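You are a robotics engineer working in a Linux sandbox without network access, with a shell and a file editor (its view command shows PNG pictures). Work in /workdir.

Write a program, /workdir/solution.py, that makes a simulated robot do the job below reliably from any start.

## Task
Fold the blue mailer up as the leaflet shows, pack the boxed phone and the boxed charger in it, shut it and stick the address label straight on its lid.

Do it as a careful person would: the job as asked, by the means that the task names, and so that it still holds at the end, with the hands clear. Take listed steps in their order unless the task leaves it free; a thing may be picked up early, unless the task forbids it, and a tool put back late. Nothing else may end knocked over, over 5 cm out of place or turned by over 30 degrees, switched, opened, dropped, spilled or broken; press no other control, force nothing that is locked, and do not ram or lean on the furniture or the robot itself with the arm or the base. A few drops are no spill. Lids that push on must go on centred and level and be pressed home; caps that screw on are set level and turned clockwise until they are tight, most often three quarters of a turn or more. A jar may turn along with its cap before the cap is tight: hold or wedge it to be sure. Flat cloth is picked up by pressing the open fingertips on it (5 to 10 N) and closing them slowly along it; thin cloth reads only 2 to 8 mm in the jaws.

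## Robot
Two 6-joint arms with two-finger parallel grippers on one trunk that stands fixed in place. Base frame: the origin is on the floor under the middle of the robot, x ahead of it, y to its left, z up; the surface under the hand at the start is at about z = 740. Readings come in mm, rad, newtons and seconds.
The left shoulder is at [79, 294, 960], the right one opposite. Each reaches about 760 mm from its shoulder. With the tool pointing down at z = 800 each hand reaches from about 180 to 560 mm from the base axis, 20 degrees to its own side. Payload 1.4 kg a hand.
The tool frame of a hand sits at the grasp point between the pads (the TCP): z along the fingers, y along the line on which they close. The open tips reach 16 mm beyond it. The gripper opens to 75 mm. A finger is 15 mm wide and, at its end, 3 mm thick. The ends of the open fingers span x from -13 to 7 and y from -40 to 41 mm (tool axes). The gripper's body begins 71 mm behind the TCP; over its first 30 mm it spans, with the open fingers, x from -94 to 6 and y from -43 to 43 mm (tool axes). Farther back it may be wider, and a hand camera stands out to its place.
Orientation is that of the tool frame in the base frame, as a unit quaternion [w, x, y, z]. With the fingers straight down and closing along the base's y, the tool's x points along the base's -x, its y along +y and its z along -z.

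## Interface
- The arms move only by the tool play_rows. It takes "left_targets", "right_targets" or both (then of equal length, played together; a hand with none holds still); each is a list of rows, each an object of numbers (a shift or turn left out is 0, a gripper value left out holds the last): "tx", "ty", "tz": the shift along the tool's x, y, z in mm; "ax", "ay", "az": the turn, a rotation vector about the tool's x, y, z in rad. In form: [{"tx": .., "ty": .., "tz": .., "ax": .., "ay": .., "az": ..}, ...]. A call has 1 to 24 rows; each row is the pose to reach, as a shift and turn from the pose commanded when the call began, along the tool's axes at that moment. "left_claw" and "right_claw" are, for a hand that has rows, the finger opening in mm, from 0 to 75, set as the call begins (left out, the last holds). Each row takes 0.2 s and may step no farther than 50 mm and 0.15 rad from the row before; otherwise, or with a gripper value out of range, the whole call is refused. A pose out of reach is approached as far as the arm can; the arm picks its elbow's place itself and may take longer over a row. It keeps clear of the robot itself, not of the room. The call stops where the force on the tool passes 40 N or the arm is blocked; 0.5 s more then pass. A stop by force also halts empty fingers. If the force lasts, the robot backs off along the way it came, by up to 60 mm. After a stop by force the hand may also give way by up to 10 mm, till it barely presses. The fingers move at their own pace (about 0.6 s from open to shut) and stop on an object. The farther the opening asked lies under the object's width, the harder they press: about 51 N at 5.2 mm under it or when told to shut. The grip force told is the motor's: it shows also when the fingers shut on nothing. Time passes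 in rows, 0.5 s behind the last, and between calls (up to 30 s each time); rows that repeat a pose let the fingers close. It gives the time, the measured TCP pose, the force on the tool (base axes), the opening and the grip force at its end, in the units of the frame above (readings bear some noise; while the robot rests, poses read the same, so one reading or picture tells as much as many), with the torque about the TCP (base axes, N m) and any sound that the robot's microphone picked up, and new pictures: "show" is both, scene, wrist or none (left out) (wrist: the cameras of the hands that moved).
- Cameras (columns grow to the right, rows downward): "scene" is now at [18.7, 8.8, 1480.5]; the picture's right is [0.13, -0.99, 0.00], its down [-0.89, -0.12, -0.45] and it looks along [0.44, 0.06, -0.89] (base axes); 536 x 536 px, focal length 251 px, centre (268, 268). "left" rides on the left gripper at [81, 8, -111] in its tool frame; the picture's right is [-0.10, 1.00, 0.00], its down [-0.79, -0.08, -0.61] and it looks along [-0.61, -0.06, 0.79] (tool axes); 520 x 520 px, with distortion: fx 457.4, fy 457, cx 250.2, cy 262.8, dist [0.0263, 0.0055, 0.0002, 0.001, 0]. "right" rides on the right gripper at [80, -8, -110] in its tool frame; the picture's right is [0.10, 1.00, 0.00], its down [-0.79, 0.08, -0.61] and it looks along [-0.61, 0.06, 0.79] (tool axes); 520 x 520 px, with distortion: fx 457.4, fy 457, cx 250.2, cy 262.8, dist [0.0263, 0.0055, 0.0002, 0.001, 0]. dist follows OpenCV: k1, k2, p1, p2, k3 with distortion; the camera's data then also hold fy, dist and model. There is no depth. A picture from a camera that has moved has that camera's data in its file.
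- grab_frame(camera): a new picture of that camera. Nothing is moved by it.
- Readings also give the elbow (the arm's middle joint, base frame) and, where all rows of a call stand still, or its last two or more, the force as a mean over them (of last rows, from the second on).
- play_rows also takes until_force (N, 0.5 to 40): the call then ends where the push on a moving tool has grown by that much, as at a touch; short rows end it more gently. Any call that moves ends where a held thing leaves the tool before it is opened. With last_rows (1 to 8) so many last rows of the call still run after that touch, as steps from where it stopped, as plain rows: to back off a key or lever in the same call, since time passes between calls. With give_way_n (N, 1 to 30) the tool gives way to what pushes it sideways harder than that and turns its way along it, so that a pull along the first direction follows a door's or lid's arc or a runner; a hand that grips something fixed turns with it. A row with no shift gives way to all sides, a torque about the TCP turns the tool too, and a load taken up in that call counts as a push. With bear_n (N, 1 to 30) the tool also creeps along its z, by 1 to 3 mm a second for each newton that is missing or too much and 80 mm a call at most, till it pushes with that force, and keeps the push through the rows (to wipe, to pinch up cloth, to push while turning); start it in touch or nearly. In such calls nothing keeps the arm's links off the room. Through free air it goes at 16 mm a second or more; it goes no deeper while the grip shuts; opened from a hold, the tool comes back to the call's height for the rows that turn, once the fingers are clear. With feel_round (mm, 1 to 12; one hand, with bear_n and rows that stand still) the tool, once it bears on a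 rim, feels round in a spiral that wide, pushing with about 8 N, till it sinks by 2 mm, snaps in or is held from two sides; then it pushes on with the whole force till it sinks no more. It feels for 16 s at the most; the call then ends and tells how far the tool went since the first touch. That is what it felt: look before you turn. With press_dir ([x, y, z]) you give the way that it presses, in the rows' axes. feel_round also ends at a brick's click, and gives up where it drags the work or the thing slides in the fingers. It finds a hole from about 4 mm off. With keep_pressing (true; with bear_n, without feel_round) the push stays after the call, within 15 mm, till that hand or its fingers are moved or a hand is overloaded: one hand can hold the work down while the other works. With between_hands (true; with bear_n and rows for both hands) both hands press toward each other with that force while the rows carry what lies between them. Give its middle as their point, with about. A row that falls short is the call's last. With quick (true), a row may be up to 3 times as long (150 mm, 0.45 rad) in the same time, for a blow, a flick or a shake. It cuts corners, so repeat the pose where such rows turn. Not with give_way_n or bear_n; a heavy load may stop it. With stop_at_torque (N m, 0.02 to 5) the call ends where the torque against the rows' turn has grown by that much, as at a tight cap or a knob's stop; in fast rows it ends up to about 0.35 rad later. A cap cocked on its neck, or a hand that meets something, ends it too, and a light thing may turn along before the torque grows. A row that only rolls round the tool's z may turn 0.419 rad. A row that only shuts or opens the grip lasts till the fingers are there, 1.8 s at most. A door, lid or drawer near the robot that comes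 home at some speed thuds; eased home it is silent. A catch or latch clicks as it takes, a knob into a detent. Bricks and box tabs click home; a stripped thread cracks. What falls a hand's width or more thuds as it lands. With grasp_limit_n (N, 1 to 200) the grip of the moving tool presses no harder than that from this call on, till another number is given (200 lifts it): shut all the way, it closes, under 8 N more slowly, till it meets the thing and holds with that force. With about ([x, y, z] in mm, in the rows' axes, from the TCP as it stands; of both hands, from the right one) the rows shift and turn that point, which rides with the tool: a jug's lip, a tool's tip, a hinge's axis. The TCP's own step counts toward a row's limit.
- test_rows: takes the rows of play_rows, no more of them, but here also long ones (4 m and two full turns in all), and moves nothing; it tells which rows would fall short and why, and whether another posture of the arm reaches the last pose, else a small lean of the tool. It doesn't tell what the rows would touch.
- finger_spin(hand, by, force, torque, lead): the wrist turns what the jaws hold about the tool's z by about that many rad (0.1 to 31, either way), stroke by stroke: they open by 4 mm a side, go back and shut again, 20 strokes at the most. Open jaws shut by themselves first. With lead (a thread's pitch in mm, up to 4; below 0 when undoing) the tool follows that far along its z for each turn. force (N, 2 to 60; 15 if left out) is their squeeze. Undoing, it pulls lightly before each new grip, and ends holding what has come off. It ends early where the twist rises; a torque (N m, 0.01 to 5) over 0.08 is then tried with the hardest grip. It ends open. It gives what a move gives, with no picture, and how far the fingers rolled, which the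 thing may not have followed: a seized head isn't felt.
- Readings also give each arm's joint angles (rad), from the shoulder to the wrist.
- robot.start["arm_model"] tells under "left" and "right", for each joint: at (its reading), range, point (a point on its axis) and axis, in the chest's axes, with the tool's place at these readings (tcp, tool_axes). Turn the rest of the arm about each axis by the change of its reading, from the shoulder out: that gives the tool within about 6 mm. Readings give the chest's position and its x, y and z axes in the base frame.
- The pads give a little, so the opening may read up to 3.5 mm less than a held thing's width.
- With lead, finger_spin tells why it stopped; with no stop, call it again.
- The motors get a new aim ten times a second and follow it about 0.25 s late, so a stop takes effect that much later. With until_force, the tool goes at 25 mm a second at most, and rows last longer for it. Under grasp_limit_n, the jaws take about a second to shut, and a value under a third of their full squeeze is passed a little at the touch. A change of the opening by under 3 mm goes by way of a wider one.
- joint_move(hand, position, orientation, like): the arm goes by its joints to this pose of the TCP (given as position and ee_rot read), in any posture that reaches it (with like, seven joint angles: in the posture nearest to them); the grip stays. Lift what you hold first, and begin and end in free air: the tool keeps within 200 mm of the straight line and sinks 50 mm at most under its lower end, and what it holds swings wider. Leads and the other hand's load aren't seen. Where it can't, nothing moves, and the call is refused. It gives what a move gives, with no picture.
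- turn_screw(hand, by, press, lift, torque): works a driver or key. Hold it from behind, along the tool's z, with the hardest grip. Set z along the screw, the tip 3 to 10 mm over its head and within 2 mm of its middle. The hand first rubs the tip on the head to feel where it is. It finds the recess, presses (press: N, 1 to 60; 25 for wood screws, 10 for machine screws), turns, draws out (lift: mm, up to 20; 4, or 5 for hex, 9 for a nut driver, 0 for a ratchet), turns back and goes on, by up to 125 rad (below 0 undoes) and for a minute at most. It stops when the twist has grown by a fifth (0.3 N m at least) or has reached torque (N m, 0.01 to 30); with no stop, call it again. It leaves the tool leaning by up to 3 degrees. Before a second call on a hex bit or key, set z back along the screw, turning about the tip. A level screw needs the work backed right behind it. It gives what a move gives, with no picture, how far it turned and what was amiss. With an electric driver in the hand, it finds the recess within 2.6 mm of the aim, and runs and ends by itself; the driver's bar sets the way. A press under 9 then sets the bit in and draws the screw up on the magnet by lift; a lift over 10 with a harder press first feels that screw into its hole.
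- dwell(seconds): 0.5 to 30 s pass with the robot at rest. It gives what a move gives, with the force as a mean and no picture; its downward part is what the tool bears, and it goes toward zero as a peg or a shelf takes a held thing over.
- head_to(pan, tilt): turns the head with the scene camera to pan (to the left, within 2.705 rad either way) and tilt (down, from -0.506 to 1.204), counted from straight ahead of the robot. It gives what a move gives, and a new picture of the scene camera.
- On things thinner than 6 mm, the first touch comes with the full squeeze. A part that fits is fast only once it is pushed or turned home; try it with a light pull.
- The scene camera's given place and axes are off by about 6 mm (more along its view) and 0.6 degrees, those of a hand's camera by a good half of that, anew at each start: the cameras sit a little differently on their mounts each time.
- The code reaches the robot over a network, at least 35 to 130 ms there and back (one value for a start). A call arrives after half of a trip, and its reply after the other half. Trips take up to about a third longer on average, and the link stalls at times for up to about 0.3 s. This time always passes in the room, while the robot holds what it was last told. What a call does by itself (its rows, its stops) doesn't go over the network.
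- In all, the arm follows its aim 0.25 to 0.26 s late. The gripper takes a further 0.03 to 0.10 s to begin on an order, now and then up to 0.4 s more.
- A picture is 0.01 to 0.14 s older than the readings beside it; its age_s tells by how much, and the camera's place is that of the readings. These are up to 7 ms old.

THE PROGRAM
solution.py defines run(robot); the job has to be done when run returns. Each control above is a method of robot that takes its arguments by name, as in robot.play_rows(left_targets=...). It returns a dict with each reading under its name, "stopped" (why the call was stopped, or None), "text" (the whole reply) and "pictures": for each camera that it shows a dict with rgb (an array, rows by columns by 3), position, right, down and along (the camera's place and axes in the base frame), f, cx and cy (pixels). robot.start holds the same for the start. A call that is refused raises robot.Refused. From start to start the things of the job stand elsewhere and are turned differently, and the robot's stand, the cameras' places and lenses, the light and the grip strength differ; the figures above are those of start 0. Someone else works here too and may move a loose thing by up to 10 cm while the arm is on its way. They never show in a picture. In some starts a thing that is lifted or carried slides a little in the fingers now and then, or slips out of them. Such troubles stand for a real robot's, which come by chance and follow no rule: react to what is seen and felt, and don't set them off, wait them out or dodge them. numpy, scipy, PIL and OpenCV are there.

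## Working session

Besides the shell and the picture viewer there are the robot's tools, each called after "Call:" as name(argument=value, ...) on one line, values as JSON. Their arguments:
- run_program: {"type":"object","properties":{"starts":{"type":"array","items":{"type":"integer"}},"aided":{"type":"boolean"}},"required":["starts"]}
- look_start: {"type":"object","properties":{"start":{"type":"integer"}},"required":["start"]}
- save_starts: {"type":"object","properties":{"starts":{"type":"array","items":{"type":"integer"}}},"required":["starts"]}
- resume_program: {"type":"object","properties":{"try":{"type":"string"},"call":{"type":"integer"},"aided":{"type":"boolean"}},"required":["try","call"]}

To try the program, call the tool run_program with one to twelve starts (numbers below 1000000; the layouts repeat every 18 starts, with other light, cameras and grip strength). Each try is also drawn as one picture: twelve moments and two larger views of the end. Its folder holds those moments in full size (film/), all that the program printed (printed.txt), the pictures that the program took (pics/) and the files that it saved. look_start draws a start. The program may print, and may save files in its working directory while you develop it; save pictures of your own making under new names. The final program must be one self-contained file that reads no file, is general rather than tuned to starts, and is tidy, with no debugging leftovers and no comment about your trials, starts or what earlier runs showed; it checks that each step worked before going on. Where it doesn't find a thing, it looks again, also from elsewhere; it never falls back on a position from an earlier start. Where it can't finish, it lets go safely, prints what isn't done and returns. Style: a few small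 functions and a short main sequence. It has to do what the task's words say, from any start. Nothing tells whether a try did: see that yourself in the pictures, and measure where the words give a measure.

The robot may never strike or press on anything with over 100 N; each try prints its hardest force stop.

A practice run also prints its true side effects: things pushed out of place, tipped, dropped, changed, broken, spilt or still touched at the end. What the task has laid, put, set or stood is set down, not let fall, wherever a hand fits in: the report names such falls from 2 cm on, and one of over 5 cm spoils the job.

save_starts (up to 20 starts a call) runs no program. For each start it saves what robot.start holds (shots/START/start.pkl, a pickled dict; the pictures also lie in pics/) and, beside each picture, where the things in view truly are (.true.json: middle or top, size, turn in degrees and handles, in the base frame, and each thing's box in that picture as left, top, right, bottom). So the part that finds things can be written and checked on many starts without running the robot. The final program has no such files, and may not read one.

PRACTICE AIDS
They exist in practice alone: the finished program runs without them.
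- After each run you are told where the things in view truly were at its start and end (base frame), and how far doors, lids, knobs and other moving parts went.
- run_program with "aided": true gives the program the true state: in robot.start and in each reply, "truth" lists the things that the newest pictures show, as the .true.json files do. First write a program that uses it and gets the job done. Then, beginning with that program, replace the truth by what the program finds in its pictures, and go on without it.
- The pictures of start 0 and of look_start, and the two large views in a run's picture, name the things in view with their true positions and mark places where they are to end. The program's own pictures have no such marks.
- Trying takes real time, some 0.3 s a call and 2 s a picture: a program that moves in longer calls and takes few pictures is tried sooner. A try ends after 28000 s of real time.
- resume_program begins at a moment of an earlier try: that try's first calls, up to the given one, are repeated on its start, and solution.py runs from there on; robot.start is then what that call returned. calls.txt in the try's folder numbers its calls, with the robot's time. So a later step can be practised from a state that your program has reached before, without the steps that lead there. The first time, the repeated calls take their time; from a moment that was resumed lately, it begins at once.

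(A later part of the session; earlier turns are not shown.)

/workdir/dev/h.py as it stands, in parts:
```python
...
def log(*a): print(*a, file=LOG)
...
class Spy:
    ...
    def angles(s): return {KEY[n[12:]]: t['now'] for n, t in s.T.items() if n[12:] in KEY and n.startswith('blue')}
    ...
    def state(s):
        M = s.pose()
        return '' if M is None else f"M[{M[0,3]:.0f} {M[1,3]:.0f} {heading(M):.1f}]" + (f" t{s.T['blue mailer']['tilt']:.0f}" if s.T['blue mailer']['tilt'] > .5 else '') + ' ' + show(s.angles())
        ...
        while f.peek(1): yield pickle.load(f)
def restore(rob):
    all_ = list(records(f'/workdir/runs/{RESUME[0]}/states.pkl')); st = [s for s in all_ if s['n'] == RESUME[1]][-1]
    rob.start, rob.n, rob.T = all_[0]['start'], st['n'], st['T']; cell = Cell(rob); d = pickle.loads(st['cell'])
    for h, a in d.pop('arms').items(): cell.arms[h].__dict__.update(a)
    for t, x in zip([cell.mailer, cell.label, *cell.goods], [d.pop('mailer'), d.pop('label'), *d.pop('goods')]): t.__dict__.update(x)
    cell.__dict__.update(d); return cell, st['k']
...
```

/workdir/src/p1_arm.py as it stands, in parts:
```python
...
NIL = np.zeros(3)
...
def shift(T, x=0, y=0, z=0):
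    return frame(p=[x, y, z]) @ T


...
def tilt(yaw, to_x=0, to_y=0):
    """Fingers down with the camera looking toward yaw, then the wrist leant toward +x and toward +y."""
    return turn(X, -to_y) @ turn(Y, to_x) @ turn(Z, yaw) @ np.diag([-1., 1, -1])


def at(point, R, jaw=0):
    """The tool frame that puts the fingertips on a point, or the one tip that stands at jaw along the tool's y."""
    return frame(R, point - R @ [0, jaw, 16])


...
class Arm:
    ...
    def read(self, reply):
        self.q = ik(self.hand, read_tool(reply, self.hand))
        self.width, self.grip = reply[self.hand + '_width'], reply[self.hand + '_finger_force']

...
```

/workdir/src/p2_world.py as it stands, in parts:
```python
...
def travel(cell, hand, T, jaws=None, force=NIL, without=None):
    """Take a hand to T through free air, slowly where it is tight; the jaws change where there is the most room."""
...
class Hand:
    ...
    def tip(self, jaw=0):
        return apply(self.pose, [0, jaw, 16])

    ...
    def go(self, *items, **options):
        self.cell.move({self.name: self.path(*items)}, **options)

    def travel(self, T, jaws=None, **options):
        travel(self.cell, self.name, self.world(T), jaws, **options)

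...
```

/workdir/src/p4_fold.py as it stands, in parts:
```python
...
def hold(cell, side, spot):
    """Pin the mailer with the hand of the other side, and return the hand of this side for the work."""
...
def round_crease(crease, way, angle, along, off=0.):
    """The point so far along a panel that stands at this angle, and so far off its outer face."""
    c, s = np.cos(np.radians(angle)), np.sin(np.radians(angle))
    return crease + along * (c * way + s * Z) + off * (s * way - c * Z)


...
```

```bash
cd /workdir; cat dev/sl.sh; for s in 7 11; do echo "#### $s"; awk '/=== 9/,0' runs/083_start$s/log.txt | sed -E 's/ (lfe|rfe|lbe|rbe|rw|Tk|Lid|ro|rt|ri)=-?[0-9]+//g' | grep -v travel | cut -c1-170 | head -75; done
```

```text
#!/bin/bash
# sl.sh RUN START FROM_CALL TO_CALL 'angles regex' [drop regex]: compact log of a call range, with only some angles
awk -v a=$3 -v b=$4 '($1+0>=a && $1+0<=b) || ($1=="!" && $2+0>=a && $2+0<=b)' /workdir/runs/$1_start$2/log.txt | grep -v "${6:-/travel:\|/press:\|/lift:}" | python3 -c "
import sys,re
for l in sys.stdin:
    l=re.sub(r' +',' ',l.strip()).replace('[ ','[').replace(' ]',']').replace('step/','')
    l=re.sub(r' (\w+)=-?\d+',lambda m:m.group(0) if re.fullmatch('$5',m.group(1)) else '',l)
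    l=re.sub(r'(-?\d+)\.(\d?)(?=[ \]])',lambda m:str(round(float(m.group(0)))),l)
    print(l[:170])"
#### 7
=== 9 start the left wall (call 290, clock 628, real 606, cpu 59) M[381 9 -2.8] F=74 B=79 lw=2
294 step/start_side:1137         l [-20.5 236.1   4.8] e[-0.5  1.1 -1.2] w0 g40 r5 | M[381 9 -2.8] F=74 B=79 lw=2
295 step/start_side:1138         l [-20.2 225.6   1.4] e[-0.2 -0.6  1.4] w0 g40 r9 | M[381 9 -2.8] F=74 B=79 lw=2
296 step/start_side:1139         l [-20.4 214.4  46. ] e[-0.4 -4.   1.7] w0 g40 r6 | M[381 9 -2.8] lo=7 F=74 lt=14 li=14 B=79 lw=2
297 step/start_side:1140         l [-20.7 181.   86.2] e[-0.7 -8.8 -3.7] w0 g40 r4 | M[381 8 -2.8] lo=21 F=74 lt=34 li=14 B=79 lw=2
298 step/start_side:1141         l [-21.4 240.1  26.7] e[-1.4  0.8 -0.2] w0 g40 r8 | M[381 8 -2.8] lo=6 F=74 lt=14 B=79 lw=2
302   TRACK ['s', 'l'] err [-0.5 -0.9 0.0] lo:3/6 lt:14/14 rw:0/7 (1.2s)
=== 10 fold the left wall (call 302, clock 655, real 634, cpu 62) M[381 8 -2.8] lo=6 F=74 lt=14 B=79 lw=2
306 step/fold_side:1156          l [-16.8 233.9   6.4] e[-0.8 -1.  -0.9] w0 g43 r4 | M[381 8 -2.8] lo=6 F=74 lt=14 B=79 lw=2
307 step/fold_side:1157          l [-15.5 220.6   9.3] e[ 0.5 -4.3  2. ] w0 g42 r6 | M[381 8 -2.8] F=74 lt=22 li=6 B=79 lw=2
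308 step/fold_side:1158          l [-14.2 181.   81.9] e[ 1.8 -6.5  1.1] w0 g43 r8 | M[381 8 -2.8] lo=23 F=74 lt=34 li=12 B=79 lw=2
309 step/fold_side:1159          l [-15.1  88.2 105.3] e[ 0.9 -4.   0.4] w0 g43 r8 | M[381 8 -2.8] lo=82 F=74 lt=27 li=7 B=76 lw=2
310 step/fold_side:1162          l [-15.8  95.8  95.2] e[ 0.2 -3.2  3. ] w60 g0 r4 | M[381 8 -2.8] lo=91 F=74 lt=32 li=10 B=76 lw=2
311 step/fold_side:1163          l [-17.2  79.9  60.2] e[-1.2 -0.1 -2. ] w60 g0 r5 | M[381 8 -2.8] lo=91 F=74 lt=57 li=39 B=77 lw=2
312 step/fold_side:1164          l [-18.6  79.5  27. ] e[-2.6 -2.4 -2.4] w60 g0 r5 | M[381 8 -2.8] lo=88 F=74 lt=65 li=72 B=77 lw=2
313 step/fold_side:1165          l [-18.5  84.   27.3] e[-2.5  0.  -2.7] w24 g4 r5 | M[381 8 -2.8] lo=89 F=74 lt=57 li=103 B=77 lw=2
314 fold_side/seat_wall:1173     l [-17.9  91.1  27.5] e[-1.9  1.1 -2.5] w8 g42 r4 | M[381 8 -2.8] lo=90 F=74 lt=57 li=122 B=77 lw=2
315 fold_side/seat_wall:1177     l [-18.   87.9  28.1] e[-2.  -2.1 -1.9] w16 g8 r4 | M[381 8 -2.8] lo=90 F=75 lt=48 li=121 B=77 lw=2
316 fold_side/seat_wall:1178     l [-18.   89.1  28. ] e[-2.  -0.9 -2. ] w13 g15 r5 | M[381 8 -2.8] lo=90 F=75 lt=50 li=122 B=77 lw=2
317 fold_side/seat_wall:1180     l [-21.8  93.7  17.2] e[-5.8  3.7 -6.8] w10 g16 r19 | M[381 8 -2.8] lo=90 F=75 lt=55 li=122 B=77 lw=2
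318 fold_side/seat_wall:1181     l [-18.   90.9  19. ] e[ 3.8 -2.8  1.8] w8 g26 r5 | M[381 8 -2.8] lo=90 F=76 lt=56 li=123 B=78 lw=2
319 fold_side/seat_wall:1177     l [-18.3  88.2  21.6] e[-2.3 -1.8 -8.4] w14 g7 r8 | M[381 9 -2.8] lo=90 F=76 lt=50 li=122 B=78 lw=2
320 fold_side/seat_wall:1178     l [-19.5  90.9  22.1] e[-3.5  0.9 -7.9] w9 g23 r8 | M[381 9 -2.2] lo=90 F=76 lt=56 li=123 B=78 lw=2
321 fold_side/seat_wall:1180     l [-27.1  95.1  15.8] e[-11.1   5.1  -8.2] w8 g22 r23 | M[379 9 -1.7] lo=90 F=77 lt=58 li=122 B=78 lw=2
322 fold_side/seat_wall:1181     l [-21.8  91.9  19.3] e[ 5.3 -3.2  3.5] w8 g22 r7 | M[379 9 -1.7] lo=90 F=77 lt=58 li=122 B=78 lw=2
323 fold_side/seat_wall:1177     l [-21.9  88.6  22.2] e[-5.9 -1.4 -7.8] w14 g4 r7 | M[379 9 -1.7] lo=90 F=77 lt=52 li=121 B=78 lw=2
324 fold_side/seat_wall:1178     l [-21.6  91.2  22.6] e[-5.6  1.2 -7.4] w8 g34 r8 | M[380 9 -1.9] lo=90 F=78 lt=57 li=122 B=78 lw=2
325 fold_side/seat_wall:1180     l [-26.6  95.1  17.8] e[-10.6   5.1  -6.2] w8 g34 r25 | M[380 9 -1.9] lo=90 F=78 lt=58 li=122 B=78 lw=2
326 fold_side/seat_wall:1181     l [-21.7  92.   21.6] e[ 4.9 -3.1  3.8] w8 g34 r6 | M[380 9 -1.9] lo=90 F=78 lt=58 li=122 B=79 lw=2
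327 fold_side/seat_wall:1182     l [-20.4  88.9  22.5] e[ 1.3 -3.1  0.9] w22 g1 r2 | M[380 9 -1.9] lo=90 F=78 lt=50 li=117 B=79 lw=2
328 fold_side/seat_wall:1183     l [-36.2  90.8  79.9] e[-0.2  0.8  1.9] w22 g0 r3 | M[379 9 -1.9] lo=57 F=78 lt=33 li=75 B=79 lw=2
333   TRACK ['s', 'l'] err [-0.5 -1.6 0.5] lo:76/51 lt:-7/32 li:94/73 rw:0/7 (1.4s)
336 step/fold_side:1156          l [-14.9 170.   99.1] e[ 1.1 -1.5 -0. ] w0 g43 r6 | M[379 9 -1.9] lo=51 F=78 lt=32 li=73 B=78 lw=2
337 step/fold_side:1157          l [-14.9 154.1  99.1] e[ 1.1 -7.3 -0.1] w0 g43 r5 | M[379 9 -1.9] lo=51 F=78 lt=32 li=73 B=78 lw=2
338 step/fold_side:1158          l [-17.3 124.  107. ] e[-1.3 -7.9 -0.4] w0 g43 r6 | M[379 9 -1.9] lo=51 F=78 lt=32 li=73 B=78 lw=2
339 step/fold_side:1159          l [-16.3  84.8 105. ] e[-0.3 -7.3  0. ] w0 g43 r6 | M[379 9 -1.9] lo=51 F=78 lt=32 li=73 B=78 lw=2
340 step/fold_side:1162          l [-18.5  95.8  93.5] e[-2.5 -3.2  1.3] w61 g0 r5 | M[379 9 -1.9] lo=51 F=78 lt=32 li=73 B=78 lw=2
341 step/fold_side:1163          l [-21.6  83.8  72.6] e[-5.6  3.8 10.4] w61 g0 r18 | M[379 9 -1.9] lo=50 F=78 lt=44 li=73 B=79 lw=2
342 step/fold_side:1164          l [-22.1 106.4  29.8] e[-6.1 24.6  0.4] w61 g2 r4 | M[380 9 -2.2] lo=9 F=78 lt=58 li=90 B=83 lw=2
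343 step/fold_side:1165          l [-19.1  94.4  29.2] e[-3.1 10.4 -0.8] w24 g0 r7 | M[380 9 -2.2] lo=9 F=76 lt=52 li=111 B=75 lw=2
344 fold_side/seat_wall:1173     l [-18.2  94.4  30.8] e[-2.2  4.4  0.8] w7 g1 r3 | M[380 9 -2.2] lo=15 F=75 lt=52 li=111 B=74 lw=2
345 fold_side/seat_wall:1177     l [-18.2  94.1  30.8] e[-2.2  4.1  0.8] w14 g0 r3 | M[380 9 -2.2] lo=13 F=75 lt=51 li=112 B=74 lw=2
346 fold_side/seat_wall:1178     l [-16.7  91.8  32.3] e[-0.7  1.8  2.3] w3 g27 r3 | M[380 9 -2.4] lo=17 F=74 lt=32 li=73 B=74 lw=2
347 fold_side/seat_wall:1180     l [-12.5  95.2  13.5] e[  3.5   5.2 -10.5] w2 g15 r17 | M[380 9 -2.4] lo=17 F=93 lt=32 li=73 B=74 lw=2
348 fold_side/seat_wall:1181     l [-5.9 92.7 16.7] e[ 6.6 -2.5  3.2] w2 g15 r7 | M[380 9 -2.4] lo=17 F=93 lt=32 li=73 B=74 lw=2
349 fold_side/seat_wall:1177     l [-16.3  90.4  29.6] e[-0.3  0.4 -0.4] w14 g0 r3 | M[380 9 -2.4] lo=17 F=78 lt=32 li=73 B=74 lw=2
350 fold_side/seat_wall:1178     l [-15.9  91.8  31. ] e[0.1 1.8 1. ] w2 g19 r2 | M[380 9 -2.4] lo=17 F=78 lt=32 li=73 B=74 lw=2
351 fold_side/seat_wall:1180     l [-14.1  96.5  14.3] e[ 1.9  6.5 -9.7] w2 g18 r20 | M[380 9 -2.2] lo=17 F=93 lt=32 li=73 B=74 lw=2
352 fold_side/seat_wall:1181     l [-8.6 93.  17.5] e[ 5.6 -3.5  3.2] w2 g19 r7 | M[380 9 -2.2] lo=17 F=93 lt=32 li=73 B=74 lw=2
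353 fold_side/seat_wall:1177     l [-15.9  91.9  30.3] e[0.1 1.9 0.3] w13 g0 r3 | M[380 9 -2.2] lo=17 F=79 lt=32 li=73 B=74 lw=2
354 fold_side/seat_wall:1178     l [-15.3  91.6  31.3] e[0.7 1.6 1.3] w2 g20 r2 | M[380 9 -2.2] lo=17 F=79 lt=32 li=73 B=74 lw=2
355 fold_side/seat_wall:1180     l [-13.9  96.6  14.9] e[ 2.1  6.6 -9.1] w2 g19 r19 | M[380 9 -2.2] lo=17 F=93 lt=32 li=73 B=74 lw=2
356 fold_side/seat_wall:1181     l [-8.2 92.6 18.3] e[ 5.8 -4.   3.4] w2 g19 r5 | M[380 9 -2.2] lo=17 F=93 lt=32 li=73 B=74 lw=2
357 fold_side/seat_wall:1182     l [-5.3 92.9 21.1] e[2.8 0.3 2.8] w22 g0 r5 | M[380 9 -2.2] lo=17 F=79 lt=32 li=73 B=74 lw=2
358 fold_side/seat_wall:1183     l [-36.6  91.5  78.5] e[-0.6  1.5  0.5] w22 g0 r3 | M[380 9 -2.2] lo=17 F=79 lt=32 li=73 B=74 lw=2
363   TRACK ['s', 'l'] err [-0.3 -0.9 0.2] lo:13/17 lt:16/32 li:91/73 rw:0/7 (1.2s)
366 step/fold_side:1156          l [-16.6 172.8  98. ] e[-0.6 -0.9  0.1] w0 g43 r4 | M[380 9 -2.2] lo=17 F=79 lt=32 li=73 B=74 lw=2
367 step/fold_side:1157          l [-14.  156.1  99.7] e[ 2.  -7.6  1.7] w0 g43 r4 | M[380 9 -2.2] lo=17 F=79 lt=32 li=73 B=74 lw=2
368 step/fold_side:1158          l [-16.3 126.  107.5] e[-0.3 -7.3  0.2] w0 g43 r6 | M[380 9 -2.2] lo=17 F=79 lt=32 li=73 B=74 lw=2
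369 step/fold_side:1159          l [-16.7  84.6 104.6] e[-0.7 -7.6 -0.3] w0 g44 r5 | M[380 9 -2.2] lo=17 F=79 lt=32 li=73 B=74 lw=2
370 step/fold_side:1162          l [-17.   94.7  92.7] e[-1.  -4.3  0.5] w60 g0 r5 | M[380 9 -2.2] lo=17 F=79 lt=32 li=73 B=74 lw=2
371 step/fold_side:1163          l [-26.   80.8  54.2] e[-10.    0.8  -8.1] w60 g0 r5 | M[380 9 -2.2] lo=14 F=79 lt=32 li=73 B=74 lw=2
372 step/fold_side:1164          l [-23.1  88.2  23. ] e[-7.1  6.3 -6.4] w60 g0 r4 | M[380 9 -2.2] lo=10 F=79 lt=29 li=69 B=74 lw=2
373 step/fold_side:1165          l [-17.8  83.6  28. ] e[-1.8 -0.4 -2. ] w24 g0 r5 | M[380 9 -2.2] lo=16 F=79 lt=29 li=69 B=74 lw=2
374 fold_side/seat_wall:1173     l [-18.   92.2  29.9] e[-2.   2.2 -0.1] w7 g0 r4 | M[380 9 -2.2] lo=16 F=78 lt=29 li=69 B=74 lw=2
375 fold_side/seat_wall:1177     l [-17.9  92.4  29.8] e[-1.9  2.4 -0.2] w14 g0 r3 | M[380 9 -2.2] lo=16 F=78 lt=29 li=69 B=74 lw=2
376 fold_side/seat_wall:1178     l [-17.9  90.9  29.6] e[-1.9  0.9 -0.4] w2 g30 r1 | M[380 9 -2.2] lo=16 F=78 lt=29 li=69 B=74 lw=2
377 fold_side/seat_wall:1180     l [-16.1  94.9  14.5] e[-0.1  4.9 -9.5] w3 g18 r19 | M[380 9 -2.2] lo=16 F=93 lt=29 li=69 B=74 lw=2
378 fold_side/seat_wall:1181     l [-9.6 92.  17.8] e[ 6.5 -2.9  3.3] w3 g17 r8 | M[380 9 -2.2] lo=16 F=93 lt=29 li=69 B=74 lw=2
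379 fold_side/seat_wall:1177     l [-16.3  91.1  30. ] e[-0.3  1.1  0. ] w14 g0 r3 | M[380 9 -2.2] lo=16 F=79 lt=29 li=69 B=74 lw=2
380 fold_side/seat_wall:1178     l [-15.8  91.1  30.8] e[0.2 1.1 0.8] w2 g18 r3 | M[380 9 -2.2] lo=16 F=79 lt=29 li=69 B=74 lw=2
381 fold_side/seat_wall:1180     l [-14.3  95.8  14.8] e[ 1.7  5.8 -9.2] w2 g18 r21 | M[380 9 -2.2] lo=16 F=93 lt=29 li=69 B=74 lw=2
382 fold_side/seat_wall:1181     l [-8.3 92.3 18.7] e[ 6.  -3.5  3.9] w2 g19 r5 | M[380 9 -2.2] lo=16 F=93 lt=29 li=69 B=74 lw=2
383 fold_side/seat_wall:1177     l [-16.3  90.3  31.5] e[-0.3  0.3  1.5] w14 g0 r3 | M[380 9 -2.2] lo=16 F=79 lt=29 li=69 B=74 lw=2
384 fold_side/seat_wall:1178     l [-15.9  90.4  32.1] e[0.1 0.4 2.1] w2 g24 r2 | M[380 9 -2.2] lo=16 F=78 lt=29 li=69 B=74 lw=2
#### 11
=== 9 start the left wall (call 322, clock 682, real 639, cpu 61) M[369 37 -0.5] F=77 B=79
325 step/start_side:1137         l [-20.9 236.    5.7] e[-0.9  1.  -0.3] w0 g42 r4 | M[369 37 -0.6] F=77 B=79
326 step/start_side:1138         l [-21.1 225.2   1.8] e[-1.1 -1.   1.8] w0 g42 r7 | M[369 37 -0.4] F=77 B=79
327 step/start_side:1139         l [-18.3 193.1  46.5] e[  1.7 -25.3   2.2] w0 g42 r2 | M[369 37 -0.4] F=77 B=79
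328 step/start_side:1140         l [-18.3 168.6  89.8] e[  1.7 -21.3  -0.2] w0 g42 r3 | M[369 37 -0.4] F=77 B=79
329 step/start_side:1141         l [-25.4 239.8  25.2] e[-5.4  0.4 -1.7] w0 g42 r3 | M[368 37 -0.4] F=77 B=79
334   TRACK ['s', 'l'] err [0.6 -1.9 -0.1] rw:0/7 lo:-6/0 lt:11/-0 (0.7s)
337 step/start_side:1137         l [-19.8 236.    5.6] e[ 0.2  1.  -0.4] w0 g43 r4 | M[368 37 -0.4] F=77 B=79
338 step/start_side:1138         l [-21.  225.3   1.9] e[-1.  -0.9  1.9] w0 g42 r7 | M[368 37 -0.5] F=77 B=79
339 step/start_side:1139         l [-20.9 214.5  45.5] e[-0.9 -3.9  1.2] w0 g43 r5 | M[368 37 -0.6] F=77 B=79 lo=7 lt=14 li=13
340 step/start_side:1140         l [-21.2 181.7  88.8] e[-1.2 -8.2 -1.2] w0 g43 r3 | M[368 37 -0.6] F=77 B=79 lo=24 lt=29 li=15
341 step/start_side:1141         l [-24.2 241.5  26.6] e[-4.2  2.1 -0.3] w0 g43 r3 | M[368 37 -0.6] F=77 B=79 lo=7 lt=12
346   TRACK ['s', 'l'] err [0.6 -1.4 0.2] rw:0/7 lo:6/7 lt:3/12 (1.0s)
=== 10 fold the left wall (call 346, clock 733, real 688, cpu 64) M[368 37 -0.7] F=77 B=79 lo=7 lt=12
350 step/fold_side:1156          l [-18.2 236.3   3.4] e[-2.2  1.1 -0.9] w0 g42 r6 | M[368 37 -0.6] F=77 B=79 lo=7 lt=12
351 step/fold_side:1157          l [-17.2 220.9   4.7] e[-1.2 -4.4  0.4] w0 g42 r5 | M[368 37 -0.6] F=77 B=79 lt=20 li=7
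352 step/fold_side:1158          l [-15.7 182.2  83.2] e[ 0.3 -6.4  3.5] w0 g42 r5 | M[368 37 -0.6] F=77 B=79 lo=27 lt=27 li=12
353 step/fold_side:1159          l [-15.8  88.4 105.6] e[ 0.2 -3.8  0.6] w0 g42 r5 | M[368 37 -0.6] F=76 B=78 lo=85 lt=22 li=7
354 step/fold_side:1162          l [-15.2  94.9  97. ] e[ 0.8 -4.1  4.8] w60 g0 r3 | M[368 37 -0.6] F=76 B=78 lo=91 lt=30 li=12
355 step/fold_side:1163          l [-15.8  78.3  62.9] e[ 0.2 -1.7  0.6] w60 g0 r7 | M[368 37 -0.6] F=76 B=78 lo=91 lt=60 li=31
356 step/fold_side:1164          l [-17.7  80.   28.4] e[-1.7 -1.9 -0.9] w60 g0 r6 | M[368 37 -0.6] F=76 B=78 lo=90 lt=67 li=70
   ! 357 ['stopped in row 4 (left hand): the held thing left the tool; the commanded pose is now the measured one']
357 step/fold_side:1165          l [-17.4  85.1  28.5] e[0. 0. 0.] w27 g1 r3 | M[368 39 -0.8] F=76 B=78 lo=89 lt=59 li=98
   TROUBLE Trouble('stopped in row 4 (left hand): the held thing left the tool; the commanded pose is now the measured one')
358 let_go/let_go:1531           l [-16.2  81.8  33.1] e[ 1.2 -3.2  1.5] w35 g0 r4 | M[369 38 -1.0] F=76 B=78 lo=88 lt=56 li=92
359 let_go/let_go:1529           r [-14.5 -40.4   4.4] e[-2.7 -3.9 -2.7] w0 g43 r9 | M[369 38 -1.0] F=76 B=78 lo=88 lt=56 li=92
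363 release/lift:512             r [-17.1 -43.   85.4] e[-2.1 -2.9 -3.7] w0 g44 r4 | M[368 38 -0.9] F=76 B=78 lo=50 lt=34 li=51
368   TRACK ['s', 'l', 'r'] err [-0.2 -1.0 0.1] rw:0/7 lo:76/49 lt:40/34 li:128/51 (2.0s)
371   TRACK ['s', 'r'] err [0.0 -0.4 -0.0] rw:0/7 lo:74/49 lt:41/34 li:129/51 (0.5s)
373 hold/press:502               r [-12.2 -39.2   7.6] e[-2.2 -1.2 -2.4] w0 g42 r5 | M[369 39 -1.3] F=76 B=78 lo=49 lt=34 li=51
374 hold/press:503               r [-15.2 -43.3   3.4] e[-5.2 -5.3 -0.6] w0 g42 r16 | M[369 39 -1.3] F=76 B=78 lo=49 lt=34 li=51
375 hold/press:507               r [-16.5 -44.   11.7] e[-6.5 -6.  -4.3] w0 g42 r3 | M[369 39 -1.3] F=76 B=78 lo=49 lt=34 li=51
377 hold/press:502               r [-10.3 -40.    9.7] e[-0.3 -2.  -0.3] w0 g42 r4 | M[369 39 -1.3] F=76 B=78 lo=49 lt=34 li=51
378 hold/press:503               r [-14.8 -43.5   3. ] e[-4.8 -5.5 -1. ] w0 g42 r17 | M[369 39 -1.3] F=76 B=78 lo=49 lt=34 li=51
379 hold/press:507               r [-15.3 -43.3  10.2] e[-5.3 -5.3 -5.8] w0 g42 r3 | M[369 39 -1.3] F=76 B=78 lo=49 lt=34 li=51
381 hold/press:502               r [-13.3 -39.9   7.5] e[-3.3 -1.9 -2.5] w0 g42 r5 | M[369 39 -1.3] F=76 B=77 lo=49 lt=34 li=51
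382 hold/press:503               r [-16.1 -44.3   3.3] e[-6.1 -6.3 -0.7] w0 g42 r16 | M[369 39 -1.3] F=76 B=77 lo=49 lt=34 li=51
383 hold/press:507               r [-15.4 -43.9  11.2] e[-5.4 -5.9 -4.8] w0 g42 r4 | M[369 39 -1.3] F=76 B=77 lo=49 lt=34 li=51
384 hold/press:509               r [-18.7 -46.3   2.3] e[-8.7 -8.3 -1.7] w0 g42 r17 | M[369 39 -1.3] F=76 B=77 lo=49 lt=34 li=51
387 step/fold_side:1156          l [-16.9 171.6  97.6] e[-0.9  0.1 -1.6] w0 g43 r3 | M[369 39 -1.2] F=76 B=77 lo=49 lt=34 li=51
388 step/fold_side:1157          l [-15.1 154.4  97. ] e[ 0.9 -7.1 -2.1] w0 g43 r4 | M[369 39 -1.2] F=76 B=77 lo=49 lt=34 li=51
389 step/fold_side:1158          l [-16.1 126.1 106.5] e[-0.1 -5.9 -0.9] w0 g42 r4 | M[369 39 -1.2] F=76 B=77 lo=49 lt=34 li=51
390 step/fold_side:1159          l [-16.8  85.8 104.5] e[-0.8 -6.4 -0.5] w0 g43 r5 | M[369 39 -1.2] F=76 B=77 lo=49 lt=34 li=51
391 step/fold_side:1162          l [-16.6  93.8  93.3] e[-0.6 -5.1  1. ] w60 g0 r4 | M[369 39 -1.2] F=76 B=77 lo=28 lt=33 li=50
392 step/fold_side:1163          l [-26.5  80.5  53.9] e[-10.5   0.5  -8.3] w60 g0 r2 | M[369 39 -1.2] F=76 B=77 lo=25 lt=30 li=47
393 step/fold_side:1164          l [-24.9  87.9  22.5] e[-8.9  6.  -6.8] w60 g0 r8 | M[369 39 -1.2] F=76 B=77 lo=26 lt=27 li=42
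394 step/fold_side:1165          l [-18.   83.9  27.6] e[-2.  -0.1 -2.4] w24 g0 r4 | M[369 39 -1.2] F=76 B=77 lo=38 lt=27 li=42
395 fold_side/seat_wall:1173     l [-17.1  92.1  29.5] e[-1.1  2.1 -0.5] w7 g0 r4 | M[369 39 -1.2] F=76 B=77 lo=38 lt=27 li=42
396 fold_side/seat_wall:1177     l [-17.1  92.2  29.5] e[-1.1  2.2 -0.5] w14 g0 r2 | M[369 39 -1.2] F=76 B=77 lo=38 lt=27 li=42
397 fold_side/seat_wall:1178     l [-17.4  92.3  29.5] e[-1.4  2.3 -0.5] w3 g18 r2 | M[369 39 -1.2] F=76 B=77 lo=38 lt=27 li=42
   ! 398 ["left hand out of reach, approached as far as the arm can: row 4 (row 4: the arm would meet the robot's body; short by 17.0 mm and 0.052 rad)"]
398 fold_side/seat_wall:1180     l [-20.9  92.7  27.1] e[0. 0. 0.] w3 g19 r13 | M[369 39 -1.2] F=77 B=77 lo=38 lt=27 li=42
   TROUBLE Trouble('an arm could not reach')
399 let_go/let_go:1529           r [-17.6 -45.2   3.6] e[0.1 0.4 0.8] w0 g42 r12 | M[369 39 -1.2] F=77 B=77 lo=38 lt=27 li=42
404 release/lift:512             r [-33.5 -45.1  85.6] e[-2.8 -3.5 -3.5] w0 g42 r4 | M[366 48 -10.1] F=69 B=76 lo=32 lt=26 li=40
409   TRACK ['s', 'l', 'r'] err [0.1 -0.2 0.2] rw:0/6 rfe:81/63 lo:35/38 lt:63/25 li:1/38 (2.1s)
413   TRACK ['s', 'l'] err [1.6 -0.5 0.0] rw:0/6 rfe:81/63 lt:62/25 li:-1/38 (0.5s)
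417   TRACK ['s', 'r'] err [-0.3 0.2 0.3] rw:0/6 rfe:81/63 lt:63/25 li:1/38 (0.5s)
419 slide_mailer/together:937    l [  0.7 240.6   4.5] e[ 0.7  0.6 -1.5] w0 g42 r9 | M[366 48 -10.0] F=69 B=76 lo=38 lt=25 li=38
419 slide_mailer/together:937    r [   1.8 -241.9    4.3] e[ 1.8 -1.9 -1.7] w0 g39 r3 | M[366 48 -10.0] F=69 B=76 lo=38 lt=25 li=38
420 slide_mailer/together:937    l [ -1.4 213.2   2.9] e[ -1.4 -12.8   2.9] w0 g42 r5 | M[368 56 -10.0] F=69 B=76 lo=38 lt=25 li=38
420 slide_mailer/together:937    r [   0.4 -220.7    2.5] e[0.4 5.3 2.5] w0 g39 r4 | M[368 56 -10.0] F=69 B=76 lo=38 lt=25 li=38
421 slide_mailer/together:937    l [-20.6 206.4   1.9] e[  5.8 -10.4   1.9] w0 g42 r6 | M[369 58 -10.0] F=69 B=76 lo=38 lt=25 li=38
421 slide_mailer/together:937    r [  32.2 -223.1    1.6] e[-18.4   5.6   1.6] w0 g40 r8 | M[369 58 -10.0] F=69 B=76 lo=38 lt=25 li=38
422 line_up/slide_mailer:951     l [-22.3 208.9   2.1] e[ 4.  -7.8  2.1] w0 g42 r5 | M[369 58 -10.0] F=69 B=76 lo=38 lt=25 li=38
422 line_up/slide_mailer:951     r [  59.4 -224.5    1.3] e[8.8 4.1 1.3] w0 g40 r4 | M[369 58 -10.0] F=69 B=76 lo=38 lt=25 li=38
423 line_up/slide_mailer:951     l [-24.9 211.4   1.8] e[ 1.4 -5.4  1.8] w0 g42 r3 | M[369 58 -10.0] F=69 B=76 lo=38 lt=25 li=38
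423 line_up/slide_mailer:951     r [  58.5 -224.7    1.5] e[7.9 4.  1.5] w0 g40 r4 | M[369 58 -10.0] F=69 B=76 lo=38 lt=25 li=38
424 slide_mailer/together:937    l [ -0.  242.9  25.4] e[-0.  -1.1  0.4] w0 g42 r5 | M[369 58 -10.0] F=69 B=76 lo=38 lt=25 li=38
424 slide_mailer/together:937    r [  -4.4 -247.7   26.7] e[-4.4 -3.7  1.7] w0 g40 r4 | M[369 58 -10.0] F=69 B=76 lo=38 lt=25 li=38
431   TRACK ['s', 'l', 'r'] err [0.1 -1.1 0.6] rw:0/6 rfe:81/63 lt:63/25 li:1/38 (0.6s)
435   TRACK ['s', 'l'] err [1.6 -1.1 0.5] rw:0/6 rfe:81/63 lt:61/25 li:-1/38 (0.4s)
439   TRACK ['s', 'r'] err [-0.4 -0.7 0.7] rw:0/6 rfe:81/63 lo:35/38 lt:63/25 li:1/38 (0.5s)
441 slide_mailer/together:937    l [ -0.5 240.1   4.9] e[-0.5  0.1 -1.1] w0 g43 r4 | M[369 58 -10.0] F=69 B=75 lo=38 lt=25 li=38
441 slide_mailer/together:937    r [   2.4 -242.     6. ] e[ 2.4 -2.  -0. ] w0 g42 r5 | M[369 58 -10.0] F=69 B=75 lo=38 lt=25 li=38
```

View /workdir/start0/pics/000_scene.png

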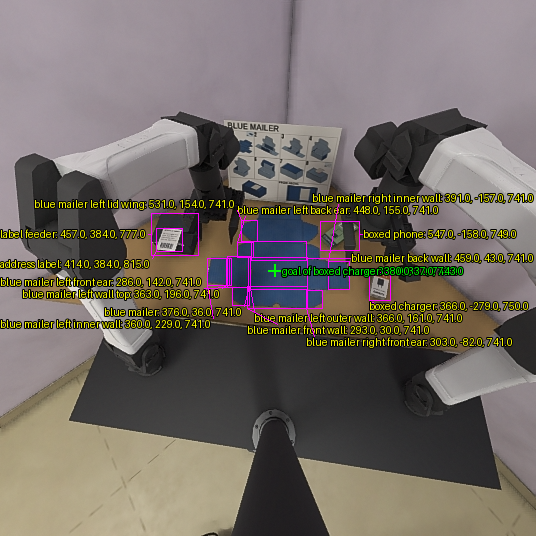

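```bash
cd /workdir; grep -n "HALF" -A8 dev/tmpl.py | head -30; grep -n "def " dev/st.py; cat dev/fine.py; cat dev/tv.py; cat dev/build.py; ls runs/083_start7 runs/083_start7/pics | head -30
```

```text
5:HALF=[(-103.7,0),(-104.7,5),(-107,8.3),(-110.5,10.2),(-114.6,10.7),(-114.6,90),None,(-112.8,92),(-111.5,112),(-98,137),(-57,137),None,(-53,139),(-53,156.3),None,(-48.4,158),(-46,223.3),(-12,223.3),None,(12,223.3),(46,223.3),(48.4,158),None,(53,156.3),(53,139),None,(57,137),(98,137),(111.5,112),(112.5,98),None,(120.3,97),(127.3,110.5),(139.5,124),(158,136),(188.3,136),(206.3,85),None,(217,77.3),(251,77.3),(261,74.3),(268,67.3),(271,57),(271,0)]
6:def samples(half=HALF,step=3.):
7-    P,N=[],[]
8-    for a,b in zip(half,half[1:]):
9-        if a is None or b is None: continue
10-        a,b=np.array(a,float),np.array(b,float); l=np.linalg.norm(b-a); n=max(1,int(l/step)); d=(b-a)/l
11-        for t in (np.arange(n)+.5)/n:
12-            for s in (1,-1):
13-                P.append([*(a+t*(b-a))*[1,s],3]); N.append([-d[1],d[0]*s,0])
14-    return np.array(P),np.array(N)
--
31:def fit(pic,T,use_crease=True,reaches=(45,30,20,12,8,5,4,3,3),half=HALF):
32-    b,im=maps(pic); P,N=samples(half); C,CN=creases()
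33-    for reach in reaches:
34-        uv,n,s,v=look(pic,T,P,N,reach,b); _,_,_,vb=look(pic,T,P,N,reach,im[...,2]-im[...,0]*.5)
35-        g=vb[:,:-2]-vb[:,2:]; 
36-        ok=np.zeros_like(g,bool); ok[:,5:-5]=(v[:,:-12]>.1)&(v[:,12:]<.03)
37-        ok&=(np.fmin.accumulate(v[:,::-1],1)[:,::-1][:,1:-1]<(-.08 if reach>6 else 0.0))
38-        g=np.where(ok,np.nan_to_num(g),0); k=(g*(1-.5*np.abs(s[1:-1])/(reach+3))).argmax(1); good=g.max(1)>4
39-        i=np.arange(len(k)); k=np.clip(k,2,g.shape[1]-3); w=g[i[:,None],k[:,None]+np.arange(-2,3)]; off=s[1:-1][k]+.5*(w@np.arange(-2,3))/(w.sum(1)+1e-9)
--
71:    for p in HALF:
72-        if p:
73-            for s in (1,-1): cv2.circle(im,(round((240-p[1]*s)*3),round((285-p[0])*3)),2,(0,0,255),-1)
74-    cv2.imwrite('/workdir/v/a.png',im)
75-    pickle.dump(out,open('/workdir/dev/fits.pkl','wb'))
5:    def __init__(s,x,sd,other=False): s.x,s.sd,s.other=x,sd,other; s.name=HAND[-sd if other else sd]
7:    def arm(s): return s.x.arms[s.name]
8:    def conv(s,T): T=inv(s.x.M)@T; return T if s.sd>0 else mirror(T)
10:    def pose(s): return s.conv(s.arm.pose)
12:    def goal(s): return s.conv(s.arm.goal)
14:    def tip(s): return apply(s.pose,[0,0,16])
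15:    def go(s,w,c=None,**kw):
17:    def over(s,T,c=None,high=70,z=100):
19:    def land(s,T,F,tol=1.5,tries=3,tag='land'):
30:    def lift(s,*path,**kw): g=s.goal; s.go([g,up(g,12),*path],**kw)
31:    def park(s):
34:def pry3(h,edge,out,yaw,span=59,gape=75,top=32,N=19,O=7,L=8,sq=20,st=0):
37:    def F(a,l,n=N):
40:    def inner():
53:def table(keys,a,*rows): return [np.interp(a,keys,r) for r in rows]
56:def BW(a,f=1.):
59:def back_sweep(x,sd):
70:def beside(b):
72:def back_sweep2(x,sd,b0):
82:def carry(x,h,p,R,to,yaw=0,N=9,w=60):
88:def FW(a,f=1.):
91:def front_sweep(x,sd):
95:    def both(A,**kw): x.two(sd,A,[(T,[-.7*a[1][0],0,-20]) for a in A],**kw)
104:def back_ear_path(wall=86,top=158,z=13):
111:def back_ear(x,sd):
116:def front_ear_path(gape=62):
121:def front_ear(x,sd):
127:def hold(h,p=(0,-45,3),R=tilt(90,-3,-20),N=20,w=0):
129:def unhold(h): g=h.goal; h.lift(frame(p=[-12,-20,80])@g); h.park()
130:def nudge(x,sd):
134:def corner(p,R,f=0.): return at(np.array(p,float)-6*R[:,0],R,f)
135:def fork(x,w,a0,y=10,r0=10,t0=-3,st=30,sq=25,top=36):
140:    def P(a):
148:def overfold(x,w,r,R,sg,top=36):
156:def pin_base(h,N=20):
158:def unpin_base(h): g=h.goal; h.lift(frame(p=[-28,-5,85])@g); h.park()
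159:def lift_path(x0=-16):
165:def side_wall(x,sd,x0=-16):
177:def back_ear_path():
185:def nudge(x,sd):
188:def chain_edge(a,h,ax,rad,tan,x0,ay=10):
190:def crack_side(x,sd,x0=-20):
196:def side_wall(x,sd,x0=-16):
207:def seat(x,sd,x0=-16):
219:def pack(x,name,level):
234:def pin_wall(h,N=16):
236:def unpin_wall(h): g=h.goal; h.lift(frame(p=[-10,-50,50])@g); h.park()
237:def wing(x,sd):
244:def clear(x,T,w=75):
248:def pack(x,name,level):
267:def pin_goods(h,N=20):
269:def unpin_goods(h): g=h.goal; h.lift(frame(p=[-15,0,35])@g,frame(p=[-50,0,70])@g,frame(p=[-55,-130,80])@g); h.park()
270:def wing(x,sd):
277:def pin_wall(h,N=20):
279:def TKF(tau,lid,back=85): return folded({'back':back,'lid':lid,'tuck':tau})['tuck']
280:def tuck(x,y=-35,r=33):
285:    def Q(t,l,hand,g,f): F=TKF(t,l); return (at(apply(F,[215+r+4,y,0]),R(hand,l),-g/2),f*F[:3,2])
288:def shut(x,y=38):
290:    def V(lid,phi,g,f=1.,back=20,fx=0):
298:def wing(x,sd):
305:def TKF(tau,lid,back=90): return folded({'back':back,'lid':lid,'tuck':tau})['tuck']
306:def shut(x,y=38):
308:    def V(lid,phi,g,f=1.,back=20,fx=0):
316:def wing(x,sd):
318:    def P(a,f=1.):
326:def tuck(x,y=-35,r=34):
331:    def Q(t,b,l,hand,g,f,fx=0): F=TKF(t,l,b); return (at(apply(F,[215+r+3,y,0]),R(hand),-g/2),f*F[:3,2]+fx*X_)
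336:def shut(x,y=38):
338:    def V(lid,phi,g,f=1.,back=17,fx=0,ay=-27,fz=0):
347:def pin_wall(h,N=22):
349:def unpin_wall(h): g=h.goal; h.lift(frame(p=[-10,-60,50])@g); h.park()
350:def pin_wall(h,N=24):
352:def follow(h,T,c=None,dF=(0,0,0),tries=3,tol=2.2,tag=None,lim=12,**kw):
359:def shut(x,y=38):
361:    def V(lid,phi,g,back=17,ay=-27):
363:    def W(lid,t,r):
380:def lab(x):
383:def take_label(x,lean_=45,yaw=-90):
394:def lay_label(x,free=64,top=63.5,y=-21,yaw=-90):
"""fine gripper/box geometry for designing paths (uses src)"""
import build,sys; S=build.load(); from sol import *
from scipy.spatial import ConvexHull
np.set_printoptions(precision=1,suppress=True,linewidth=200)
def skin(V,step=5.):
    V=np.array(V,float); out=[]
    for s in ConvexHull(V).simplices:
        a,b,c=V[s]; n=int(max(np.linalg.norm(a-b),np.linalg.norm(a-c),np.linalg.norm(b-c))/step)+1
        out+=[a+(b-a)*i/n+(c-a)*j/n for i in range(n+1) for j in range(n+1-i)]
    out=np.array(out); _,i=np.unique(np.round(out/step),axis=0,return_index=True); return np.r_[out[i],V]
def bx(x,y,z): return [(a,b,c) for a in x for b in y for c in z]
def cyl(c0,c1,r):
    c0,c1=np.array(c0,float),np.array(c1,float); d=(c1-c0)/np.linalg.norm(c1-c0); u=np.cross(d,[.3,.5,.8]); u/=np.linalg.norm(u); v=np.cross(d,u)
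    return [c+r*(np.cos(a)*u+np.sin(a)*v) for c in (c0,c1) for a in np.arange(12)*np.pi/6]
FING=np.r_[skin(bx((-6,6),(0,3),(16,))+bx((-40,6),(0,10),(-25,)),4),skin(bx((-40,6),(0,10),(-25,))+bx((-70,6),(0,24),(-62,)),7),skin(bx((-90,6),(0,24),(-71,-62)),12)]
REST=np.r_[skin(bx((-70,-20),(-57,57),(-73,-88)),12),skin(bx((-94,6),(-43,43),(-71,-101)),12),skin(cyl([-44,0,-100],[-44,0,-195],30),16),skin(bx((72,105),(-6,22),(-138,-105)),14),skin(bx((-20,80),(-4,4),(-128,-120)),14)]
def cloud(w): f=FING+[0,w/2,0]; return np.r_[f,f*[1,-1,1],REST]
POLY={}
for n,(*_,A) in PANELS.items():
    A=A[ConvexHull(A).vertices]; E=np.roll(A,-1,0)-A; N=np.c_[E[:,1],-E[:,0]]/np.linalg.norm(E,axis=1)[:,None]; POLY[n]=(N,(A*N).sum(1))
def pdist(P,F,n):
    """signed distance of points (mailer frame) to a panel"""
    Q=apply(inv(F[n]),P); N,c=POLY[n]; d=(Q[:,:2]@N.T-c).max(1); h=np.abs(Q[:,2]-1.5)-1.5
    return np.where((d>0)|(h>0),np.hypot(np.maximum(d,0),np.maximum(h,0)),np.maximum(d,h))
PLATE=stack([block(np.eye(4),[-77,-420,815],[162,420,858],12),block(np.eye(4),[-50,-50,873],[50,50,1500],30)])
class Stub: 
    def __init__(s,h): s.hand,s.load=h,np.zeros((0,4))
def balls(h,q,w): return Arm.balls(Stub(h),q,w)
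def placed(T,side,x,y,yaw=0): F=np.diag([1.,side,1,1]); return on_table(x,y,yaw)@F@T@F
def reach(T,sides=(1,-1),xs=(365,390),ys=(20,50),yaws=(-3,3)):
    return min(margin(HAND[s],placed(T,s,x,y,a)) for s in sides for x in xs for y in ys for a in yaws)
def plate(T,w,sides=(1,-1),x=360,y=35): return min(clearance(PLATE,balls(HAND[s],ik(HAND[s],placed(T,s,x,y)),w)).min() for s in sides)
"""tv.py RUN n.. : views of looks at these call numbers with the true (green) and found (red) outlines -> v/t.png"""
from off import *
run=sys.argv[1]; start=[s['start'] for s in records(f'/workdir/runs/{run}/states.pkl') if s['start']]
start=start[0] if start else next(records(f'/workdir/runs/{run}/cal.pkl'))['start']
rows=[]
for d in records(f'/workdir/runs/{run}/looks.pkl'):
    if str(d['n']) not in sys.argv[2:]: continue
    ims=[]
    for v in d['views']:
        v=revive(v,start); im=v.picture['rgb'].copy(); g=float(os.environ.get('G',1)); im=(255*(im/255)**g).astype(np.uint8)
        T=inv(v.camera)@(d['TM'] if d['TM'] is not None else d['pose']); c=project(v.picture,apply(T,[10,0,40]))
        h=65 if v.name=='scene' else 200; k=260/h
        A=np.array([[k,0,260-k*c[0]],[0,k,260-k*c[1]]]); im=cv2.warpAffine(im,A,(520,520),flags=cv2.INTER_CUBIC)
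        if os.environ.get('O'):
            A_={**d['angles'],**d['TA']}; fr=panel_frames(A_); seen,*_=visible_edges(fr,A_,inv(T)[:3,3])
            for p in project(v.picture,carried((T@fr)[EDGE_PANEL[seen]],EDGE_POINT[seen])): cv2.circle(im,tuple(np.int32(np.round(A@[*p,1]))),1,(255,255,0),-1)
        ims.append(im)
    rows.append(np.hstack((ims+[0*ims[0]]*3)[:int(os.environ.get('W',2))]))
cv2.imwrite('/workdir/v/t.png',np.vstack(rows)[...,::-1])
import sys,glob
def source(): return ''.join(open(f).read() for f in sorted(glob.glob('/workdir/src/p*.py')))
def load():
    import types; m=types.ModuleType('sol'); open('/workdir/dev/sol.py','w').write(source()); sys.path.insert(0,'/workdir/dev'); import sol; return sol
if __name__=='__main__':
    s=source()
    if len(sys.argv)>1: s+='\n\n'+'\n'.join(sys.argv[2:])+'\n'+''.join(open(f'/workdir/dev/{n}.py').read() for n in sys.argv[1].split(','))
    open('/workdir/solution.py','w').write(s)
runs/083_start7:
cal.pkl
calls.txt
film
film.png
log.txt
looks.pkl
pics
printed.txt
servo.pkl
solution.py
states.pkl

runs/083_start7/pics:
000_left.json
000_left.png
000_right.json
000_right.png
000_scene.json
000_scene.png
006_scene.json
006_scene.png
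011_left.json
011_left.png
014_left.json
014_left.png
016_left.json
016_left.png
019_left.json
019_left.png
```

```bash
cd /workdir; python3 - <<'E'
s=open('dev/h.py').read()
s=s.replace("def restore(rob):\n","def restore(rob):\n    global RESUME\n    if isinstance(RESUME, dict): RESUME = RESUME[int(os.getcwd().split('start')[-1].split('_')[0])]\n")
open('dev/h.py','w').write(s)
E
cat > dev/x_lift.py <<'E'
def experiment(cell):
    hand = hold(cell, 1, 'base')
    def trial(jaws, lean, push, x, up=1.2):
        R = tilt(0, 0, lean); jaw = jaws / 2 if jaws else -3
        def edge(angle, inward, u): return at(round_crease([x, 93.2, 1.5], Y, angle, 130) + [0, 0, -1.5], R, jaw), round_crease(NIL, Y, angle, -inward, -u)
        T = shift(edge(0, 0, 0)[0], y=10)
        hand.travel(shift(T, z=20), jaws)
        hand.go(shift(T, z=6), step=12, settle=1)
        hand.go((shift(T, z=-1), -1.5 * Z), (edge(0, 0, 0)[0], [0, -2, -2]), (edge(0, 0, 0)[0], [0, -push, -2]), step=3)
        p0 = hand.tip(jaw)
        hand.go(edge(3, push, .8), edge(8, push, up), step=5)
        A = cell.robot.angles(); p = hand.tip(jaw)
        log('#### TRIAL', jaws, lean, push, x, p0, p, 'lifted', round(A['outer', 1] + A['top', 1] + A['inner', 1]), cell.robot.state()[:20])
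        hand.go(edge(5, 2, .3), edge(5, 0, 0), shift(edge(5, 0, 0)[0], y=14), step=10)
    for rep in range(2):
        for args in ((0, 5, 6, -27), (0, 5, 10, -27), (30, 20, 6, -27), (30, 20, 10, -27), (30, 12, 6, -27), (30, 12, 10, -27), (30, 30, 6, -27), (30, 30, 3, -27), (30, 20, 3, -27)):
            trial(*args)
E
python3 dev/build.py h,x_lift "TRUTH=0" "RESUME={7:('083_start7',290),10:('083_start10',303),11:('083_start11',322),2:('083_start2',327)}"
```

```text
(no output)
```

Call:
resume_program(try="083_start10", call=303, aided=true)

```text
start 10: the program crashed; ended at 636 s after 0 calls; force stops 0; side effects: pc mailer is still touched; picture: runs/084_start10/film.png
truly, at the start (base frame, mm): blue mailer middle [416.0, 26.0, 741.0], turned -72.0 degrees; boxed phone middle [413.0, -379.0, 749.0], turned -5.0 degrees; blue mailer inside top [420.0, 27.0, 743.0], turned -72.0 degrees; boxed charger middle [514.0, -248.0, 750.0], turned -82.0 degrees; address label middle [425.0, 374.0, 815.0], turned -102.0 degrees; blue mailer left front ear middle [303.0, 107.0, 741.0], turned to -0.0 degrees (shut 90.0, open 0.0); blue mailer left outer wall middle [377.0, 144.0, 741.0], turned to -0.0 degrees (shut 90.0, open 0.0); blue mailer right front ear middle [374.0, -107.0, 741.0], turned to -0.0 degrees (shut 90.0, open 0.0); blue mailer left wall top middle [366.0, 177.0, 741.0], turned to -0.0 degrees (shut 90.0, open 0.0); blue mailer front wall middle [337.0, 0.0, 741.0], turned to 0.0 degrees (shut 90.0, open 0.0); blue mailer left inner wall middle [355.0, 210.0, 741.0], turned to -0.0 degrees (shut 90.0, open 0.0); blue mailer left back ear middle [458.0, 158.0, 741.0], turned to 0.0 degrees (shut 90.0, open 0.0); blue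 mailer right outer wall middle [455.0, -93.0, 741.0], turned to -0.0 degrees (shut 90.0, open 0.0); blue mailer right wall top middle [466.0, -126.0, 741.0], turned to -0.0 degrees (shut 90.0, open 0.0); blue mailer right inner wall middle [477.0, -158.0, 741.0], turned to -0.0 degrees (shut 90.0, open 0.0); blue mailer back wall middle [495.0, 52.0, 741.0], turned to -0.0 degrees (shut 90.0, open 0.0)
truly, at the end (base frame, mm): blue mailer middle [370.0, -2.0, 741.0], turned -94.0 degrees; boxed phone middle [413.0, -379.0, 749.0], turned -5.0 degrees; blue mailer inside top [374.0, -2.0, 743.0], turned -94.0 degrees; address label middle [425.0, 374.0, 815.0], turned -102.0 degrees; blue mailer right front ear middle [327.0, -93.0, 776.0], turned to 80.1 degrees (shut 90.0, open 0.0); blue mailer right back ear middle [399.0, -96.0, 775.0], turned to 85.6 degrees (shut 90.0, open 0.0); blue mailer front wall middle [311.0, 2.0, 772.0], turned to 76.5 degrees (shut 90.0, open 0.0); blue mailer back wall middle [427.0, -6.0, 773.0], turned to 79.2 degrees (shut 90.0, open 0.0); blue mailer right outer wall middle [361.0, -126.0, 742.0], turned to 0.0 degrees (shut 90.0, open 0.0); blue mailer right wall top middle [359.0, -161.0, 742.0], turned to -0.0 degrees (shut 90.0, open 0.0); blue mailer lid middle [443.0, -7.0, 852.0], turned to 0.1 degrees (shut 90.0, open 0.0); blue mailer right lid wing middle [434.0, -111.0, 853.0], turned to 4.0 degrees (shut 90.0, open 0.0); blue mailer left front ear middle [340.0, 95.0, 776.0], turned to 78.2 degrees (shut 90.0, open 0.0); blue mailer left back ear middle [412.0, 90.0, 775.0], turned to 78.5 degrees (shut 90.0, open 0.0); blue mailer right inner wall middle [357.0, -195.0, 742.0], turned to 0.2 degrees (shut 90.0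, open 0.0); blue mailer left outer wall middle [379.0, 123.0, 742.0], turned to 0.0 degrees (shut 90.0, open 0.0)
truly, parts that move: blue mailer left front ear turns from 90 (shut) to 0 (open) degrees: -0 at the start, -5.1 to 153.4 on the way, 78.2 at the end; blue mailer left outer wall turns from 90 (shut) to 0 (open) degrees: -0 at the start, -0 to 0.9 on the way, 0 at the end; blue mailer right front ear turns from 90 (shut) to 0 (open) degrees: -0 at the start, -5.1 to 156.7 on the way, 80.1 at the end; blue mailer left wall top turns from 90 (shut) to 0 (open) degrees: -0 at the start, -0.2 to -0 on the way, 0 at the end; blue mailer front wall turns from 90 (shut) to 0 (open) degrees: 0 at the start, 0 to 139.6 on the way, 76.5 at the end; blue mailer left inner wall turns from 90 (shut) to 0 (open) degrees: -0 at the start, -0.2 to -0 on the way, -0 at the end; blue mailer left back ear turns from 90 (shut) to 0 (open) degrees: 0 at the start, -18.3 to 153.9 on the way, 78.5 at the end; blue mailer right outer wall turns from 90 (shut) to 0 (open) degrees: -0 at the start, -0.8 to 0.9 on the way, 0 at the end
Traceback (most recent call last):
  File "solution.py", line 1704, in run
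    keep(cell, 99, 'stop'); log('=== stop', what, rob.state()); print(what, rob.n, rob.state())
    ~~~~^^^^^^^^^^^^^^^^^^
  File "solution.py", line 1672, in keep
    dump('states.pkl', dict(k=k, what=what, n=rob.n, cell=pickle.dumps(cell.__dict__ | dict(arms={h: a.__dict__ for h, a in cell.arms.items()}, mailer=cell.mailer.__dict__, label=cell.label.__dict__, goods=[g.__dict__ for g in cell.goods])), T=rob.T, start=rob.start if k == 0 or OPT('RESUME') else None))
                                              ^^^^^
AttributeError: 'NoneType' object has no attribute 'n'
```

```bash
cd /workdir; ls runs | tail -2; grep -h "####\|!\|===" runs/084*/log.txt | cut -c1-200
```

```text
083_start7
084_start10
    if OPT('experiment'): keep(cell, max(first, 0), 'exp'); log('=== exp', rob.n); experiment(cell); raise Enough
```

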